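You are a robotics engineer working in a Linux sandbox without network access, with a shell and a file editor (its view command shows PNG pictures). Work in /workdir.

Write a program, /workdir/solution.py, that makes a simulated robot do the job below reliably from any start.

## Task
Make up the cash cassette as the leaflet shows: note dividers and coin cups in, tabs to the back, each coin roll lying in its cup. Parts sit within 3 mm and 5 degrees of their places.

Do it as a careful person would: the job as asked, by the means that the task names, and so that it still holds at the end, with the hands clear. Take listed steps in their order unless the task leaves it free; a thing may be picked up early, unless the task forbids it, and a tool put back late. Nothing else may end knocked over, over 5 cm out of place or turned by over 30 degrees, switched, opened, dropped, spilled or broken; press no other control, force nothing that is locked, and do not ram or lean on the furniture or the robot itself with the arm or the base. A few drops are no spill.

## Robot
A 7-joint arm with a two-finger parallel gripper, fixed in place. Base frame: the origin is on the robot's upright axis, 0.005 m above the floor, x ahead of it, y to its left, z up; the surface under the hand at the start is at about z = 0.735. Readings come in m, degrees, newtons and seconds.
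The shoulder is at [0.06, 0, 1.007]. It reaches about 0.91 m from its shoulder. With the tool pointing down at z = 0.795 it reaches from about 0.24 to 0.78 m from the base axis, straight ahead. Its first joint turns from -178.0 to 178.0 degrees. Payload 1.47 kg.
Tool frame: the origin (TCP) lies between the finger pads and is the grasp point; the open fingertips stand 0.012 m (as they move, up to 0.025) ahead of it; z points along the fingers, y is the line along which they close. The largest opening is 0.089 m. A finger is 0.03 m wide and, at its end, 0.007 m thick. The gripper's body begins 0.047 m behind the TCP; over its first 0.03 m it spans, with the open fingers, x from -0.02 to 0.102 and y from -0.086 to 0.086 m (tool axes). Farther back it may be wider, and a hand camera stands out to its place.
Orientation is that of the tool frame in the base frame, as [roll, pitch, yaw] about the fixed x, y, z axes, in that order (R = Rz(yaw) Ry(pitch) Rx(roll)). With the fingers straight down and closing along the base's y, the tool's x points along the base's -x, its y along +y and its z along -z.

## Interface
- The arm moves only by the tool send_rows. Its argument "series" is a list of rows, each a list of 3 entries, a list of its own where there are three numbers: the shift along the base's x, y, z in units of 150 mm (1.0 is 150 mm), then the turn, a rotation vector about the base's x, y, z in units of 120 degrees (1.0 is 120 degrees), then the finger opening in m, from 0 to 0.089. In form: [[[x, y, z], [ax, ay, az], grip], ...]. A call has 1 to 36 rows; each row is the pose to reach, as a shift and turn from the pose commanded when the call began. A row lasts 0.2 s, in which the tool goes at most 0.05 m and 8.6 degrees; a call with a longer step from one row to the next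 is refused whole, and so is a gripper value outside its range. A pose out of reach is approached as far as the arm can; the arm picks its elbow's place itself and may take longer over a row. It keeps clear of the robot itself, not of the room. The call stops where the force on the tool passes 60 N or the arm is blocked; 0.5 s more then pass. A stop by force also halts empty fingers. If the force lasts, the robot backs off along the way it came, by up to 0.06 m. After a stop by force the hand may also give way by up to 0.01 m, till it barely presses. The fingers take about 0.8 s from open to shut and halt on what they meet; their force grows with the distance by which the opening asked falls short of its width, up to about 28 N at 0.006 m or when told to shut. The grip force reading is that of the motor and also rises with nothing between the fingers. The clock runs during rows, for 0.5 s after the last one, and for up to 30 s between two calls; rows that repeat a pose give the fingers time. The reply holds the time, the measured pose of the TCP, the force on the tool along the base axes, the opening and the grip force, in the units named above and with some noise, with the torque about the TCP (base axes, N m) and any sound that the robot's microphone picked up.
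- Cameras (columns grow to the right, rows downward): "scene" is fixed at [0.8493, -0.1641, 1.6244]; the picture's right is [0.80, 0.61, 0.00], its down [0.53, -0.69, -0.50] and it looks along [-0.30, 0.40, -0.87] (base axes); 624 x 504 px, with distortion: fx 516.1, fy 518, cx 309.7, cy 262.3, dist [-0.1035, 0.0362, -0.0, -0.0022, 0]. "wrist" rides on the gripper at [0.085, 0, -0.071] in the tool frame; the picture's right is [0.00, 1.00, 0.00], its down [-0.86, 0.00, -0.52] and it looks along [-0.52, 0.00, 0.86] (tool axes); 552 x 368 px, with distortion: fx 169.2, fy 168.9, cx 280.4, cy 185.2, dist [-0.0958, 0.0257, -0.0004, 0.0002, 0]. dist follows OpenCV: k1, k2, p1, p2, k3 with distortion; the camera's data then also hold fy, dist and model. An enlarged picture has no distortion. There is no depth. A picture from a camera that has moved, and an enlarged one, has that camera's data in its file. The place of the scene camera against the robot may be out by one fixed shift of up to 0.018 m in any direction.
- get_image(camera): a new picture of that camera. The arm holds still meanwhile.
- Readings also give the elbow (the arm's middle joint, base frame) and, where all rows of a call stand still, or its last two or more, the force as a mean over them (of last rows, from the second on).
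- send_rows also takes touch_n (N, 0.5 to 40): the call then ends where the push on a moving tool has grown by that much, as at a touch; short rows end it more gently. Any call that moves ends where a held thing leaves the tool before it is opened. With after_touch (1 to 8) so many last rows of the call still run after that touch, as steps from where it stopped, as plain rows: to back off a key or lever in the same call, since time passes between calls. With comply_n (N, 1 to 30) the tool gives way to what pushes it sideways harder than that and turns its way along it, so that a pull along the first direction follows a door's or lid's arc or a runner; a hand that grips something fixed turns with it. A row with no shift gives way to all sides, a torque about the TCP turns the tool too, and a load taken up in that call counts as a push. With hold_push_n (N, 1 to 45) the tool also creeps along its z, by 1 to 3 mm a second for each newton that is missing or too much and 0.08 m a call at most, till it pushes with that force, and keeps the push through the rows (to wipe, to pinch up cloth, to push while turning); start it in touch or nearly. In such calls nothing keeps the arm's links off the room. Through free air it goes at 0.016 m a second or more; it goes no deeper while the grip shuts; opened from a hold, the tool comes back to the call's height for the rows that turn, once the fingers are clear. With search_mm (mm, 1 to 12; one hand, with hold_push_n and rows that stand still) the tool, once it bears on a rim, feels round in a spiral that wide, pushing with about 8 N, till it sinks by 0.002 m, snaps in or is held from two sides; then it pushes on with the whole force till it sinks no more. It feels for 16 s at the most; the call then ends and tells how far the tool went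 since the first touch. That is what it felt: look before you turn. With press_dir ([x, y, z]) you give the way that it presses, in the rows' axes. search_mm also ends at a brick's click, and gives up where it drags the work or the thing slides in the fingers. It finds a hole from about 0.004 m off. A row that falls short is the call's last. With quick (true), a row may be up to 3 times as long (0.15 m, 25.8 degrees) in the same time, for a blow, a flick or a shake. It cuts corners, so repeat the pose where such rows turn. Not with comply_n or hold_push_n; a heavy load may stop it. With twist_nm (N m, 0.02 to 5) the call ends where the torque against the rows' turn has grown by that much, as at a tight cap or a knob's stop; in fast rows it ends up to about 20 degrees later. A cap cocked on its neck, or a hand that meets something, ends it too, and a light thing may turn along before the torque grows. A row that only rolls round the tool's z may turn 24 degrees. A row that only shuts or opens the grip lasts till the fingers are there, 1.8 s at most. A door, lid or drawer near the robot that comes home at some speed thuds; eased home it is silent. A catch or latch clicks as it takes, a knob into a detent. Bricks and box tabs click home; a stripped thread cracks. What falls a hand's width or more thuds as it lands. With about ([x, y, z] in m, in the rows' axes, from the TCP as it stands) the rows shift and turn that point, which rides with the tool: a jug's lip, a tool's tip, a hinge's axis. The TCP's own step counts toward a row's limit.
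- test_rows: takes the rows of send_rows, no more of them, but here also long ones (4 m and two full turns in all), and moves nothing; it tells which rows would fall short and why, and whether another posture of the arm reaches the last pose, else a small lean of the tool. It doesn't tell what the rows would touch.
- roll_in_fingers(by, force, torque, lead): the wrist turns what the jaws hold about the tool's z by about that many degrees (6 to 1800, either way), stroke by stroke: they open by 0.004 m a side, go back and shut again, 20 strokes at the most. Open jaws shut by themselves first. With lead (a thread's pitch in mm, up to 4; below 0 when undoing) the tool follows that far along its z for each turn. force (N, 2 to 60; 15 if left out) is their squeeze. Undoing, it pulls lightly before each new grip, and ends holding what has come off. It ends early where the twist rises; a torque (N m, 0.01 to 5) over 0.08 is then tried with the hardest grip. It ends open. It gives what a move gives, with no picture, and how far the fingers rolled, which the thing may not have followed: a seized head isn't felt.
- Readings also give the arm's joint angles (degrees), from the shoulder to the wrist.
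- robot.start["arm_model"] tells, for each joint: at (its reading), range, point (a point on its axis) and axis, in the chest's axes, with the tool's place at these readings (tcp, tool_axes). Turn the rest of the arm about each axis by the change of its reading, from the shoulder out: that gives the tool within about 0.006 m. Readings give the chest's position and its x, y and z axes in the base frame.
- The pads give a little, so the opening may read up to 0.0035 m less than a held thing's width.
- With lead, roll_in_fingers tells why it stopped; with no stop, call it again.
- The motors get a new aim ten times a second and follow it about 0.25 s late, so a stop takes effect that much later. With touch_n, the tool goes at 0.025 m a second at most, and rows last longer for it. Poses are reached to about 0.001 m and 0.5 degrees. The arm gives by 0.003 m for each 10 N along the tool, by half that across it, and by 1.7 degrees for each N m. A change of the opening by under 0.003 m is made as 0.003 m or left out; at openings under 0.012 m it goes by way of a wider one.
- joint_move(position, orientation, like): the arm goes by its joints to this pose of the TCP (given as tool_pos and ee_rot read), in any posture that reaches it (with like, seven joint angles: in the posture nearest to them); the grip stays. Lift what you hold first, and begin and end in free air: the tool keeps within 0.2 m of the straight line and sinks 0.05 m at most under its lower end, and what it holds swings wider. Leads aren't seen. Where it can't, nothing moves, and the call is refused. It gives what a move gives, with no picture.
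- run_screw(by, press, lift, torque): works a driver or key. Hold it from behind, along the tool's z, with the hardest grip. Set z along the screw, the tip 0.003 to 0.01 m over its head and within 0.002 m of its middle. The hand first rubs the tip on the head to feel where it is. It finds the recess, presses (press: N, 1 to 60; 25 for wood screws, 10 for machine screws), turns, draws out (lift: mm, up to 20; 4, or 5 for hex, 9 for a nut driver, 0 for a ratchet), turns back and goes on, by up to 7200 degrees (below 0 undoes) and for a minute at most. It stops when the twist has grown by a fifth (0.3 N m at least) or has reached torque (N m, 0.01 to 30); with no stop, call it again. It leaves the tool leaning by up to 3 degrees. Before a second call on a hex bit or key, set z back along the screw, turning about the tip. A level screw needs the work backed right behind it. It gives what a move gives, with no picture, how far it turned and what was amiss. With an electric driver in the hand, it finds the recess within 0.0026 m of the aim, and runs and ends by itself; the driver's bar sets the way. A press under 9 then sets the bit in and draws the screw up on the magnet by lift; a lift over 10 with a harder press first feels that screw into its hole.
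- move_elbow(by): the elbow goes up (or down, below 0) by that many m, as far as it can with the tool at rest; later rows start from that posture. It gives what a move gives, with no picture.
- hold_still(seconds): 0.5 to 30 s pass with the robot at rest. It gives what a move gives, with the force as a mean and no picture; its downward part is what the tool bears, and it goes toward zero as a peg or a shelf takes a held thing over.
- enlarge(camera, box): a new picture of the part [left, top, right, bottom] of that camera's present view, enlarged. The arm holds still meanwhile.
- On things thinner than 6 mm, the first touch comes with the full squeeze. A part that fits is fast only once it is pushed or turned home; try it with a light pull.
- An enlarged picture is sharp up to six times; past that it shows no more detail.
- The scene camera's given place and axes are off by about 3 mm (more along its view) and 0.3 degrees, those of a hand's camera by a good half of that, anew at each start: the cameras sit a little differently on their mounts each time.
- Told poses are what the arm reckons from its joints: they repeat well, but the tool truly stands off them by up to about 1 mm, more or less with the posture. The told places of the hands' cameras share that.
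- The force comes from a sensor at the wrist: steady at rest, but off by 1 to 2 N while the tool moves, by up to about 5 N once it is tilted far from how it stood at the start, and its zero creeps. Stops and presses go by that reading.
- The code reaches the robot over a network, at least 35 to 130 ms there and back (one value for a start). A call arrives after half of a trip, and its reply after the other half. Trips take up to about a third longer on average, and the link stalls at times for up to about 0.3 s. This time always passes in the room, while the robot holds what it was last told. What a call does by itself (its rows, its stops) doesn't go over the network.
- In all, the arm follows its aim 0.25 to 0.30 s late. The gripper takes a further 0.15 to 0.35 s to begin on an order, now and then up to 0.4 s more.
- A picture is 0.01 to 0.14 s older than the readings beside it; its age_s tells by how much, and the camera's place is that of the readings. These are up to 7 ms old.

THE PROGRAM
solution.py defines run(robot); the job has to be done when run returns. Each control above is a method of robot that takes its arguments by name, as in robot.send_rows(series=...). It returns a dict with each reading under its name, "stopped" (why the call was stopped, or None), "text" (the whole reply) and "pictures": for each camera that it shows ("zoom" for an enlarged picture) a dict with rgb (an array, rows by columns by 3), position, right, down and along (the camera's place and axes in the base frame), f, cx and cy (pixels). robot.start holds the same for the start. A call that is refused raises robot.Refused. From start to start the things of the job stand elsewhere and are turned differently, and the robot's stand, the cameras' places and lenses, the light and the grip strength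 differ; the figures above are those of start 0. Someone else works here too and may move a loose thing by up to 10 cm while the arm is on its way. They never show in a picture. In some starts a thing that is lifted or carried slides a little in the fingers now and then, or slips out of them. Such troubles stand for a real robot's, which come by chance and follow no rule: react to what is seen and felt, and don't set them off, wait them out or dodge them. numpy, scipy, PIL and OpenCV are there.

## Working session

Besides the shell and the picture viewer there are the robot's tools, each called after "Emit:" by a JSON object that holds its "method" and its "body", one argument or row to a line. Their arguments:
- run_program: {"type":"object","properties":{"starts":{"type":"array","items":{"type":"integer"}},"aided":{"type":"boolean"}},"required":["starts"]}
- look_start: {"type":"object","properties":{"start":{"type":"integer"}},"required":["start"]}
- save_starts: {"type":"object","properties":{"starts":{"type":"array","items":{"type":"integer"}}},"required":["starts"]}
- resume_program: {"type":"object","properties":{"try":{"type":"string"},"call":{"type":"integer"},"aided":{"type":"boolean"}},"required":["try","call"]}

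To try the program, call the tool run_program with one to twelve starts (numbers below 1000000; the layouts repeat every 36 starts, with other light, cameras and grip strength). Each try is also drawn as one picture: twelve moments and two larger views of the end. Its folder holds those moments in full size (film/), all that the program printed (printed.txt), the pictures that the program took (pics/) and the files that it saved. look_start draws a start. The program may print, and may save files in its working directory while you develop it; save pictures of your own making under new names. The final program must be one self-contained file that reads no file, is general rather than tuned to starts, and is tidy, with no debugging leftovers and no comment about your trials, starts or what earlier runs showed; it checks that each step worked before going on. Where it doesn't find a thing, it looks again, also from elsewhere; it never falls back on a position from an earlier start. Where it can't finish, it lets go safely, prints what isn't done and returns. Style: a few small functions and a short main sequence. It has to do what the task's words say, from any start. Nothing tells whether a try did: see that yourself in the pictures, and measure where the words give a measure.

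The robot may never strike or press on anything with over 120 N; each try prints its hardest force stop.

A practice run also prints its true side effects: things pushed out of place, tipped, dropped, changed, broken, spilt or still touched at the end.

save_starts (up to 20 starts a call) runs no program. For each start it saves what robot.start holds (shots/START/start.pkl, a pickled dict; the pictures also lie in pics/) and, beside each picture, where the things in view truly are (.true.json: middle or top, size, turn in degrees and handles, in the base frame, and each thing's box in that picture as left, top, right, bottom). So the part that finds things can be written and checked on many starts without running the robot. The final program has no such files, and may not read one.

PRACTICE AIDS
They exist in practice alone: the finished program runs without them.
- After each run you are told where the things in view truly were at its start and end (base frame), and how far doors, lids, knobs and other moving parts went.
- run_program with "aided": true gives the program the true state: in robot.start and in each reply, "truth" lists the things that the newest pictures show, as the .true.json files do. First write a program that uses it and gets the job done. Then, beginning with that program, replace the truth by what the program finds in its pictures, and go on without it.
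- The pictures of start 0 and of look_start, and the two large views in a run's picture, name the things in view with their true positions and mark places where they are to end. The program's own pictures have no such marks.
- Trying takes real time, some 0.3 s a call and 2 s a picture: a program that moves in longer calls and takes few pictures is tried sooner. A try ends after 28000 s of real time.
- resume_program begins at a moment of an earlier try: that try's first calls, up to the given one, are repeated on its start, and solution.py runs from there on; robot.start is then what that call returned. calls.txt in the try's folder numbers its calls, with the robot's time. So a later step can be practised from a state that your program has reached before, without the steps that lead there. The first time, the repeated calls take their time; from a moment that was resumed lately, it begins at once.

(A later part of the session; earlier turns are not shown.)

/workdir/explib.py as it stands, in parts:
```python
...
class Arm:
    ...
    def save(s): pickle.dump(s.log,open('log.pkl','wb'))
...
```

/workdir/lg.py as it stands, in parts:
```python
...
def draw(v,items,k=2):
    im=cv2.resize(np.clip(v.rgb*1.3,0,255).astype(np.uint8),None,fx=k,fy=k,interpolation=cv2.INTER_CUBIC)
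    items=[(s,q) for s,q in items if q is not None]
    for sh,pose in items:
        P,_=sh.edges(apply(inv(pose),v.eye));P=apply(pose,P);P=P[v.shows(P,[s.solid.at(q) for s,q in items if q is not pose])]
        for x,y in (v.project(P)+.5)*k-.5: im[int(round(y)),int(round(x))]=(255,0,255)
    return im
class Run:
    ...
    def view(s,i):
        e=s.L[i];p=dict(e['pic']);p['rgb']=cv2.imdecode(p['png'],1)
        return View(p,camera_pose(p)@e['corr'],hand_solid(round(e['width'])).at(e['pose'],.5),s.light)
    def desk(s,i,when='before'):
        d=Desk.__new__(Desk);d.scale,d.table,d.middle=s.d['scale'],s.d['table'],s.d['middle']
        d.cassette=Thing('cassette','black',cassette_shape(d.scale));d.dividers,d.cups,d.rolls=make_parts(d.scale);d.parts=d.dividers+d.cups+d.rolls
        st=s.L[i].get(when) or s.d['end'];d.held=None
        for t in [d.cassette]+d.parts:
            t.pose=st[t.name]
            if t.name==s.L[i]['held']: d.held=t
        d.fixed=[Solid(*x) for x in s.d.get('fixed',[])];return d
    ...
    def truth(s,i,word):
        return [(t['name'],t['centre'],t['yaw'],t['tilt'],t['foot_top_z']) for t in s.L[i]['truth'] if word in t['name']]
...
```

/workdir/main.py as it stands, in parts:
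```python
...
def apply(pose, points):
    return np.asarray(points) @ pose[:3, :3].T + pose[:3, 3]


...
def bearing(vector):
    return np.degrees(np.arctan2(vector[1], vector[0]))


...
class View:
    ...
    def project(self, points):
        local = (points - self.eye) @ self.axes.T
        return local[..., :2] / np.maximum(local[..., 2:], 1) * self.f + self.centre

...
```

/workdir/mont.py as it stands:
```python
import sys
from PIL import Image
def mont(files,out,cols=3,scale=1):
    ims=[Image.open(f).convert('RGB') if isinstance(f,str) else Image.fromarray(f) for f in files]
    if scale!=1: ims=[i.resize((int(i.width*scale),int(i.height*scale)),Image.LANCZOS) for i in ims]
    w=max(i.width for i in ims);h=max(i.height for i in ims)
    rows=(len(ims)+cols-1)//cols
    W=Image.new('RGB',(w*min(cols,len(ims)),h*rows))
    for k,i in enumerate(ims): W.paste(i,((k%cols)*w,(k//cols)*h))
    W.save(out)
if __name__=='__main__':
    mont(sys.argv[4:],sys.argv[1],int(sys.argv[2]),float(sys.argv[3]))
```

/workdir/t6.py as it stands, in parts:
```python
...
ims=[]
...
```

```bash
cd /workdir && sed -n '/#104 /,/#112 /p' runs/009_start43/printed.txt | cut -c1-190; python3 - <<'EOF'
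from lg import *
r=Run('009_start43');ims=[]
for i in (34,35,36): print(r.truth(i,'two euro coin cup'),r.L[i]['before']['2 euro cup'][:3,3],bearing(r.L[i]['before']['2 euro cup'][:3,0]));d=r.desk(i);ims.append(draw(r.view(i),[(d.cups[0].shape,d.cups[0].pose)],2)[:,300:800])
r=Run('009_start38')
for i in (11,12): ims.append(draw(r.view(i),[],2)[:,430:680])
from PIL import Image;Image.fromarray(np.hstack(ims)).resize((1600,595)).save('v/a.png')
EOF
```

```text
  #104 send_rows n=18  t=169.7 p=[275.6 639.1 871. ] F=[0.4, -0.5, 0.0] M=[0.07, 0.03, 0.05] g=19.1 q=[ 50  32  24 102 -44  23  44] 
  #105 PIC 34 pose-aim [ 0.6  0.4 -0.2 -0.3  0.  -0. ]
      track cassette 0.85 [-0.8 -1.3 -0.1 -0.  -0.2 -0.2] 
      track 2 euro cup 0.93 [-0.8  0.  -0.  -0.1 -0.2 -0.1] 
  #106 send_rows n=2  t=170.9 p=[274.4 639.4 870.8] F=[0.4, -0.5, 0.3] M=[0.05, 0.05, 0.05] g=19.1 q=[ 50  32  24 102 -44  23  45] 
  #107 send_rows n=16 T t=174.7 p=[275.1 640.6 794.6] F=[0.3, -1.5, 4.5] M=[0.02, -0.02, 0.05] g=19.1 q=[ 57  40  14 101 -53  15  54] 
  #108 send_rows n=1  t=175.9 p=[276.5 640.3 794.2] F=[1.2, -1.0, 4.3] M=[0.0, 0.0, 0.02] g=0.0 q=[ 57  40  14 101 -53  15  55] 
  #109 PIC 35 pose-aim [ 1.9  1.   2.7  0.2 -0.2 -0.1]
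2 euro cup: it is not between the fingers
  #110 send_rows n=1  t=177.6 p=[276.1 640.3 794.7] F=[0.5, 0.1, 1.7] M=[0.02, 0.06, 0.06] g=12.0 q=[ 57  40  14 101 -53  15  55] 
  PLAN 2 euro cup at [-280.8   35.5   16.1] tcp [ 23.  -17.6  28.8] z [0.0, 0.5, -0.87] w 3.2 open 19.2 drop 0.5 cost 0.7
  #111 send_rows n=5  t=179.3 p=[274.5 639.4 871.2] F=[0.5, -0.4, 0.4] M=[0.03, 0.07, 0.05] g=18.9 q=[ 52  32  22 102 -44  23  45] 
  #112 PIC 36 pose-aim [ 0.3  0.1 -0.2  0.  -0.2 -0.1]
[('two euro coin cup', [0.264, 0.666, 0.773], -30.0, 0, [0.747, 0.799])] [264.4 665.4 762.3] -30.030866656949968
[('two euro coin cup', [0.285, 0.682, 0.773], -30.0, 0, [0.747, 0.799])] [263.8 665.9 762.3] -30.161089683161027
[('two euro coin cup', [0.289, 0.679, 0.773], -27.0, 0, [0.747, 0.799])] [263.8 665.9 762.3] -30.161089683161027
```

View /workdir/v/a.png

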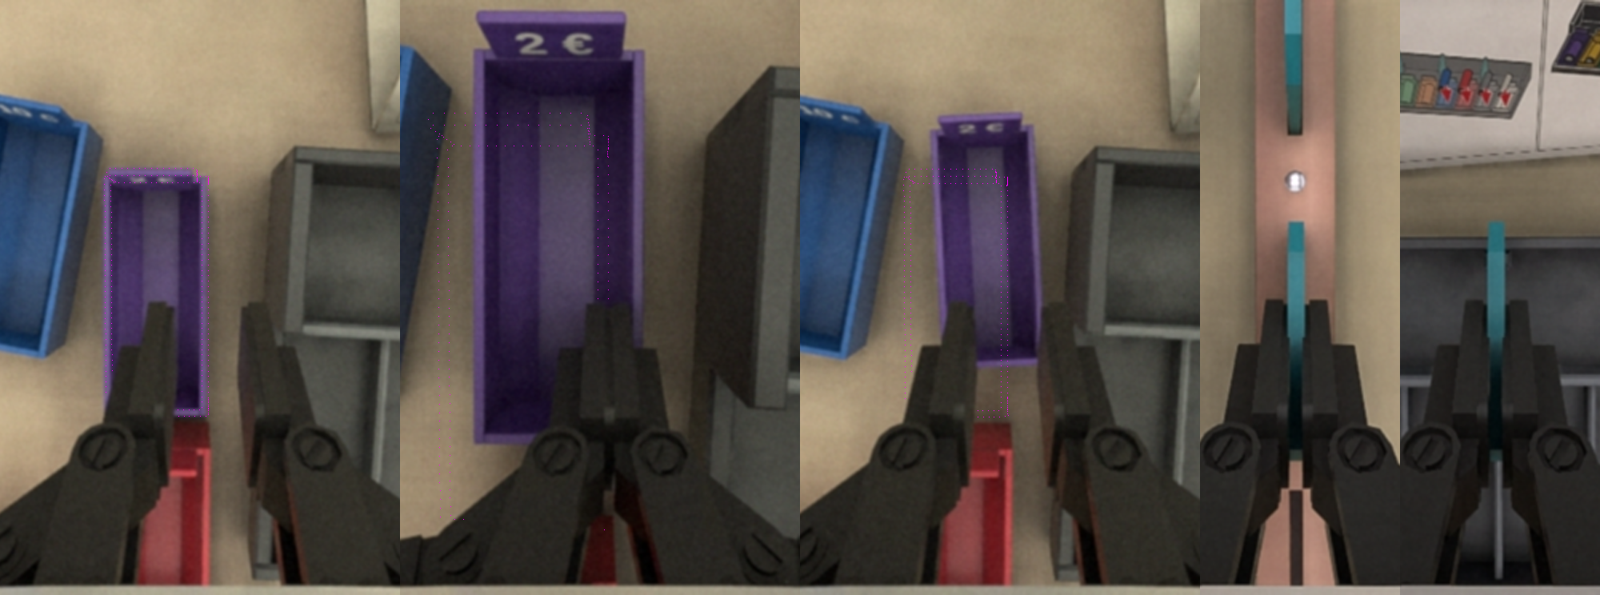

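```bash
cd /workdir
python3 - <<'EOF'
from lg import *
ims=[]
for f in sorted(glob.glob('runs/009*')):
    r=Run(f[5:])
    for i,e in enumerate(r.L):
        if e['held'] and not r.L[i-1]['held'] and e['held'][-1] in '23':
            v=r.view(i);T=e['pose'];x=int(v.project(T[:3,3])[0]+.5)
            P0=r.L[6]['before'][e['held']];P=T@inv(r.L[i-1]['pose'])@P0
            im=cv2.resize((255*(v.rgb[110:350,x-14:x+15]/255)**.55).astype(np.uint8),None,fx=3,fy=3,interpolation=cv2.INTER_CUBIC)
            for y,z in[(-32,26),(-23,35),(23,35),(32,26)]:
                q=v.project(apply(P,np.array([0,y,z])*r.d['scale']));yy=int((q[1]+.5-110)*3);im[yy,:22]=(255,255,0)
            ims.append(im)
mont(ims,'v/a.png',20)
EOF
```

```text
Traceback (most recent call last):
  File "<stdin>", line 11, in <module>
IndexError: index 1440 is out of bounds for axis 0 with size 720
```

View /workdir/v/a.png

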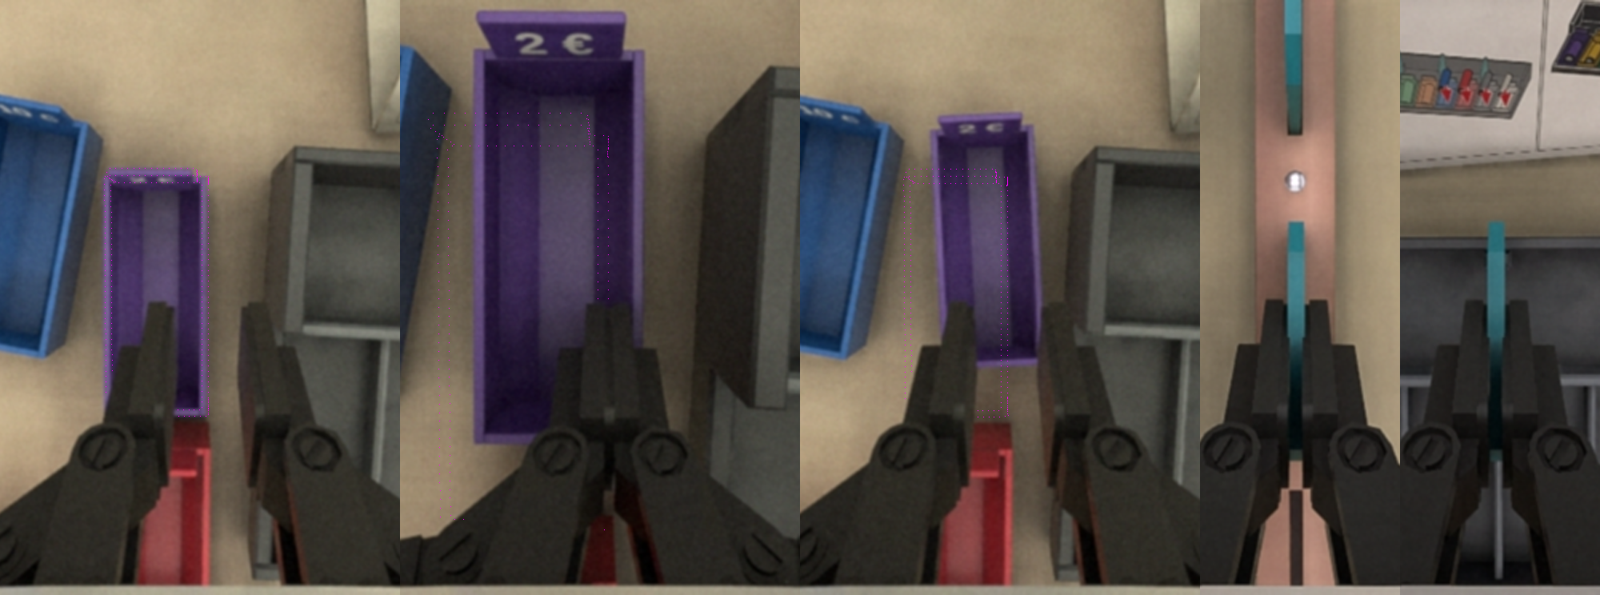

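```bash
cd /workdir && wc -l main.py && sed -n 1,330p main.py
```

```text
866 main.py
"""Make up the cash cassette: note dividers, then coin cups, then coin rolls.

Things are found by colour and measured by fitting their edges in the hand camera's pictures.
Lengths are in mm, angles in degrees, poses are 4x4 matrices in the robot's base frame.
A thing's own axes are x to the right, y to the back and z up.
"""
import functools
import itertools
from dataclasses import dataclass

import cv2
import numpy as np
from numpy.linalg import inv, norm
from scipy.spatial.transform import Rotation

# Left to right as in the leaflet: name, colour, roll diameter, roll length.
COINS = [("2 euro", "purple", 26.2, 56.0), ("1 euro", "yellow", 23.7, 59.3),
         ("50 cent", "green", 24.7, 96.2), ("20 cent", "orange", 22.7, 86.6),
         ("10 cent", "blue", 20.2, 78.2), ("5 cent", "red", 21.7, 84.5),
         ("2 cent", "grey", 19.2, 84.5), ("1 cent", "white", 16.7, 84.5)]
# Hue, its spread and the least saturation.
HUES = {"purple": (266, 25, 0.22), "yellow": (46, 14, 0.48), "green": (126, 26, 0.25),
        "orange": (21, 11, 0.52), "blue": (217, 20, 0.28), "red": (357, 15, 0.42),
        "teal": (176, 22, 0.25)}
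SHOULDER = np.array([60.0, 0.0, 1007.0])
CAMERA_TILT = 31
WIDE, NEAR = [80, 0, 480, 266], [115, 90, 445, 310]
TABLE_GUESS = 740
# How freely a fit may shift (mm), turn (degrees) and resize (fraction) a thing.
RESTING = (20, 20, 1.0, 0.3, 0.3, 20, 0)
LOOSE = (20, 20, 5, 4, 4, 20, 0)
HELD = (5, 0.15, 5, 0.2, 5, 0.2, 0)
UNSIZED = (30, 30, 15, 0, 0, 20, 0.05)


class Trouble(Exception):
    """A step did not go as planned."""


# ---------------------------------------------------------------- geometry

def shift(x=0.0, y=0.0, z=0.0):
    pose = np.eye(4)
    pose[:3, 3] = x, y, z
    return pose


def turn(x=0.0, y=0.0, z=0.0):
    pose = np.eye(4)
    pose[:3, :3] = Rotation.from_rotvec([x, y, z], degrees=True).as_matrix()
    return pose


def apply(pose, points):
    return np.asarray(points) @ pose[:3, :3].T + pose[:3, 3]


def unit(vectors):
    return vectors / (norm(vectors, axis=-1, keepdims=True) + 1e-12)


def turn_between(a, b):
    return Rotation.from_matrix(b[:3, :3] @ a[:3, :3].T).as_rotvec(degrees=True)


def close_to(a, b, mm, degrees):
    return norm(a[:3, 3] - b[:3, 3]) < mm and norm(turn_between(a, b)) < degrees


def bearing(vector):
    return np.degrees(np.arctan2(vector[1], vector[0]))


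def wrap(angle):
    return (angle + 180) % 360 - 180


def grid(*axes):
    return np.array(list(itertools.product(*axes)), float)


class Solid:
    """A set of oriented boxes."""

    def __init__(self, centres, axes, halves):
        self.centres, self.axes, self.halves = centres, axes, halves

    @staticmethod
    def of(spans, scale=1.0):
        spans = np.array(spans, float).reshape(-1, 3, 2) * scale
        return Solid(spans.mean(2), np.tile(np.eye(3), (len(spans), 1, 1)), np.ptp(spans, axis=2) / 2)

    @staticmethod
    def join(solids):
        return Solid(*map(np.concatenate, zip(*[(s.centres, s.axes, s.halves) for s in solids])))

    def at(self, pose, grow=0.0):
        size = norm(pose[:3, 0])
        return Solid(apply(pose, self.centres), self.axes @ pose[:3, :3].T / size, self.halves * size + grow)

    def corners(self):
        return (self.centres[:, None] + grid(*[(-1, 1)] * 3) * self.halves[:, None] @ self.axes).reshape(-1, 3)

    def hides(self, points, eye):
        """Which of the points have a box between themselves and the eye."""
        away = self.centres - eye
        p, k = np.nonzero((away ** 2).sum(1) - (unit(points - eye) @ away.T) ** 2 < (self.halves ** 2).sum(1))
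        middles = np.einsum("kij,kj->ki", self.axes, away)[k]
        rays = np.einsum("kij,kj->ki", self.axes[k], points[p] - eye) + 1e-9
        a, b = (middles - self.halves[k]) / rays, (middles + self.halves[k]) / rays
        enter, leave = np.minimum(a, b).max(1), np.maximum(a, b).min(1)
        return np.bincount(p[(enter < leave) & (enter > 0) & (enter < 1)], minlength=len(points)) > 0

    def gap(self, other, most=30.0):
        """Clearance to another solid along separating axes; negative where they overlap."""
        apart = other.centres - self.centres[:, None]
        spans = [np.einsum("bi,bij->bj", s.halves, abs(s.axes)) for s in (self, other)]
        i, j = np.nonzero((abs(apart) - spans[0][:, None] - spans[1]).max(2) < most)
        a, b = self.axes[i], other.axes[j]
        axes = unit(np.concatenate([a, b, np.cross(a[:, :, None], b[:, None]).reshape(-1, 9, 3) + 1e-6], 1))
        gaps = (abs(axes @ apart[i, j, :, None]) - abs(axes @ a.transpose(0, 2, 1)) @ self.halves[i, :, None]
                - abs(axes @ b.transpose(0, 2, 1)) @ other.halves[j, :, None])
        return gaps.max(1).min(initial=most)


# ---------------------------------------------------------------- shapes

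def chain(*points):
    return list(zip(points, points[1:]))


def outline(x0, x1, y0, y1, z):
    return chain((x0, y0, z), (x1, y0, z), (x1, y1, z), (x0, y1, z), (x0, y0, z))


def uprights(xs, ys, z0, z1):
    return [((x, y, z0), (x, y, z1)) for x in xs for y in ys]


class Shape:
    """Boxes for contact and hiding, points on edges for measuring, the body's half size for finding."""

    def __init__(self, boxes, edges, half, scale, spacing=2.5):
        self.solid, self.half = Solid.of(boxes, scale), np.array(half) * scale
        samples = []
        for a, b in np.array(edges, float) * scale:
            count = max(1, int(norm(b - a) / spacing))
            samples += [(a + (b - a) * (k + 0.5) / count, unit(b - a)) for k in range(count)]
        self.samples = np.array(samples)

    def edges(self, eye):
        """Edge points in sight of the eye and the edges' directions there, in the shape's own axes."""
        shown = ~self.solid.at(np.eye(4), -0.3).hides(self.samples[:, 0], eye)
        return self.samples[shown, 0], self.samples[shown, 1]

    def tidy(self, pose):
        return pose


class Roll(Shape):
    """A cylinder along y, whose outline depends on the viewpoint."""

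    def __init__(self, diameter, length, scale):
        r, end = diameter / 2, length / 2
        boxes = [(-r, r, -end, end, -0.6 * r, 0.6 * r), (-0.6 * r, 0.6 * r, -end, end, -r, r)]
        super().__init__(boxes, [], (r, end, r), scale)

    def edges(self, eye):
        r, end = self.half[:2]
        facing = np.arctan2(eye[2], eye[0])
        side = np.arccos(min(1.0, r / np.hypot(eye[0], eye[2])))
        sides = grid((facing - side, facing + side), np.linspace(2 - end, end - 2, 30))
        ends = grid(facing + side * np.linspace(-0.7, 0.7, 14), (0.4 - end, end - 0.4))
        ends[:, 0] += np.pi * (eye[1] * np.sign(ends[:, 1]) > end)
        angle, y = np.vstack([sides, ends]).T
        around = np.c_[-np.sin(angle), 0 * y, np.cos(angle)]
        around[:len(sides)] = 0, 1, 0
        return np.c_[r * np.cos(angle), y, r * np.sin(angle)], around

    def tidy(self, pose):
        """The same pose, spun about the roll's axis so that z points up."""
        return pose @ turn(y=np.degrees(np.arctan2(pose[2, 0], pose[2, 2])))


def cassette_shape(scale):
    boxes = [(-210, 210, -97, 97, 0, 6), (-210, 210, 91, 97, 0, 55), (-210, 210, -97, -89, 0, 24.5),
             (-210, 210, 19, 25, 0, 24.5)]
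    edges = outline(-210, 210, -97, 97, 1) + outline(-202, 202, 25, 91, 6)
    edges += outline(-202, 202, -89.7, 19, 24.7) + chain((-202, 25, 24.5), (202, 25, 24.5))
    edges += chain((-210, 25, 24.5), (-210, -97, 24.5), (210, -97, 24.5), (210, 25, 24.5))
    for x, y in ((210, 97), (202, 91)):
        edges += chain((-x, 25, 26), (-x, 25, 55), (-x, y, 55), (x, y, 55), (x, 25, 55), (x, 25, 26))
    for x in (-206, 206):
        boxes += [(x - 4, x + 4, -97, 25, 0, 24.5), (x - 4, x + 4, 25, 97, 0, 55)]
    for x in range(-153, 154, 51):
        boxes.append((x - 2, x + 2, -89, 19, 0, 18.5))
        edges += outline(x - 2, x + 2, -88, 18, 18.5)
    for x, y in grid((-106.9, -97.1, -4.9, 4.9, 97.1, 106.9), (30, 86)):
        boxes.append((x - 2.5, x + 2.5, y - 5, y + 5, 0, 24))
        edges += outline(x - 2.5, x + 2.5, y - 5, y + 5, 24)
    return Shape(boxes, edges, (210, 97, 0), scale, spacing=4.5)


def cup_shape(scale):
    boxes = [(-23, 23, -53.5, 53.5, -15, -11), (-23, -20, -53.5, 53.5, -15, 15), (20, 23, -53.5, 53.5, -15, 15),
             (-23, 23, -53.5, -50.5, -15, 15), (-23, 23, 50.5, 53.5, -15, 15), (-18, 18, 50.5, 53.5, 14, 33)]
    edges = outline(-22.9, 22.9, -53.4, 53.4, 15) + outline(-20.1, 20.1, -50.6, 50.6, 15)
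    edges += outline(-23, 23, -53.5, 53.5, -14) + outline(-17.8, 17.8, 50.6, 53.4, 32.8)
    edges += uprights((-23, 23), (-53.5, 53.5), -14, 15) + uprights((-18, 18), (50.6, 53.4), 15, 32)
    return Shape(boxes, edges, (23, 53.5, 15), scale)


def divider_shape(scale):
    profile = [(-32, -33), (-32, 26), (-23, 35), (23, 35), (32, 26), (32, -33)]
    boxes = [(-2, 2, -32, 32, -35, 26), (-2, 2, -27.5, 27.5, 0, 30.5), (-2, 2, -23, 23, 0, 35)]
    edges = [((-2, y, z), (2, y, z)) for y, z in profile[1:-1]] * 3 + [((0, -31, -35), (0, 31, -35))]
    for x in (-2, 2):
        edges += chain(*[(x, y, z) for y, z in profile])
    return Shape(boxes, edges, (2, 32, 35), scale, spacing=1.7)


def fingertip(opening):
    """How far the fingertips stand ahead of the TCP; they swing on 55 mm links."""
    return np.sqrt(55 ** 2 - (opening / 2 - 9) ** 2) - 30


def finger_shape(opening):
    """The fingers' outline as the hand camera sees it, in the tool's axes."""
    tip, edges = fingertip(opening), []
    for side in (-1, 1):
        pad, back, plate = side * (opening / 2 + np.array([0.3, 7, 13.4]))
        edges += [((15.8, back, tip - 4), (15.8, back, tip - 16)), ((15.2, pad, tip - 1.5), (15.2, back, tip - 1.5)),
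                  ((12, pad, tip), (-12, pad, tip)), ((-15.8, pad, tip - 4), (-15.8, pad, tip - 30)),
                  ((9, plate, tip - 15), (9, plate, tip - 37))]
    return Shape([], edges, (0, 0, 0), 1.0, spacing=0.8)


@functools.cache
def hand_solid(opening):
    """Fingers, links, body, camera and wrist, in the tool's axes."""
    boxes = [(-22, 22, -53, 53, -80, -47), (-38, 38, -53, 53, -200, -80),
             (66, 104, -15, 15, -95, -47), (-100, 100, -100, 100, -290, -200)]
    tip = fingertip(opening)
    finger = [(13, 0, 7, 4, 0), (16, 0, 7, 44, 3), (9.5, 7, 13.5, 44, 7), (15, 2, 22, 62, 42), (8, 2, 42, 100, 56)]
    for side, (x, y0, y1, z0, z1) in itertools.product((-1, 1), finger):
        boxes.append((-x, x, side * (opening / 2 + y0), side * (opening / 2 + y1), tip - z0, tip - z1))
    return Solid.of(boxes)


# ---------------------------------------------------------------- parts and their grasps

def pointing_down(tilt):
    """Tool axes with the fingers closing along x and leaning by tilt towards y, the camera on the y side."""
    return turn(x=tilt) @ turn(z=90) @ turn(x=180)


@dataclass(eq=False)
class Grasp:
    tool: np.ndarray
    width: float
    cost: float


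def pinches(edge, width, depth, offsets, best_tilt, cost, offset_cost=0.05):
    """Grasps reaching depth below the y axis of the frame edge, at many tilts and from both sides."""
    grasps = []
    for side, tilt, offset in itertools.product((0, 180), (-45, -30, -15, 0, 15, 30, 38, 45, 52, 58), offsets):
        lean = np.radians(tilt)
        corner = 12 * abs(np.sin(lean)) + 4 - 4 * np.cos(lean)
        tip = shift(0, offset + np.clip(tilt / 4, -8, 8), corner - depth)
        tool = edge @ turn(z=side) @ tip @ pointing_down(tilt) @ shift(z=-fingertip(width))
        grasps.append(Grasp(tool, width, cost + abs(tilt - best_tilt) / 15 + abs(offset) * offset_cost))
    return grasps


def cup_grasps(s):
    along = np.array([0, -12, 12, -24, 24]) * s
    grasps = pinches(shift(z=15 * s), 46 * s, 10, along, 15, 2)
    for x in (-21.5 * s, 21.5 * s):
        grasps += pinches(shift(x, 0, 15 * s), 3 * s, 14 * s, along, 30, 0)
    grasps += pinches(shift(0, -52 * s, 15 * s) @ turn(z=90), 3 * s, 12, (0,), 0, 4)
    return grasps + pinches(shift(0, 52 * s, 33 * s) @ turn(z=90), 3 * s, 15 * s, (0,), 0, 5)


def divider_grasps(s):
    return pinches(shift(z=35 * s), 4 * s, 28, (0, -8, -16), 30, 0)


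def roll_grasps(roll):
    return pinches(np.eye(4), 2 * roll.half[0], 5.5, (0, -6, 6, -12, 12), 0, 0, offset_cost=0.15)


@dataclass(eq=False)
class Thing:
    name: str
    colour: str
    shape: Shape
    rest: float = 0.0
    seat: np.ndarray = None
    entry: float = 0.0
    grasps: list = ()
    pose: np.ndarray = None

    def solid(self, grow=0.0):
        return self.shape.solid.at(self.pose, grow)


def make_parts(s):
    """The parts at scale s, in the leaflet's order."""
    dividers = [Thing(f"note divider {k + 1}", "teal", divider_shape(s), 39 * s,
                      shift(102 * (k - 1) * s, 58 * s, 41 * s), 50 * s, divider_grasps(s)) for k in range(3)]
    cups, rolls, grasps = [], [], cup_grasps(s)
    for k, (name, colour, diameter, length) in enumerate(COINS):
        bay, roll = shift(51 * (k - 3.5) * s, -35 * s), Roll(diameter, length, s)
        cups.append(Thing(f"{name} cup", colour, cup_shape(s), 15 * s, bay @ shift(z=21 * s), 20 * s, grasps))
        rolls.append(Thing(f"{name} roll", colour, roll, roll.half[0], bay @ shift(z=10 * s + roll.half[0]),
                           26 * s, roll_grasps(roll)))
    return dividers, cups, rolls


# ---------------------------------------------------------------- vision

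def sample(image, pixels):
    flat = pixels.reshape(-1, pixels.shape[-2], 2).astype(np.float32)
    parts = [cv2.remap(image, flat[k:k + 30000], None, cv2.INTER_LINEAR, borderMode=cv2.BORDER_REPLICATE) for k in range(0, len(flat), 30000)]
    return np.concatenate(parts).reshape(pixels.shape[:-1] + image.shape[2:])


def ramp(values, low, high):
    return np.clip((values - low) / (high - low), 0, 1)
```

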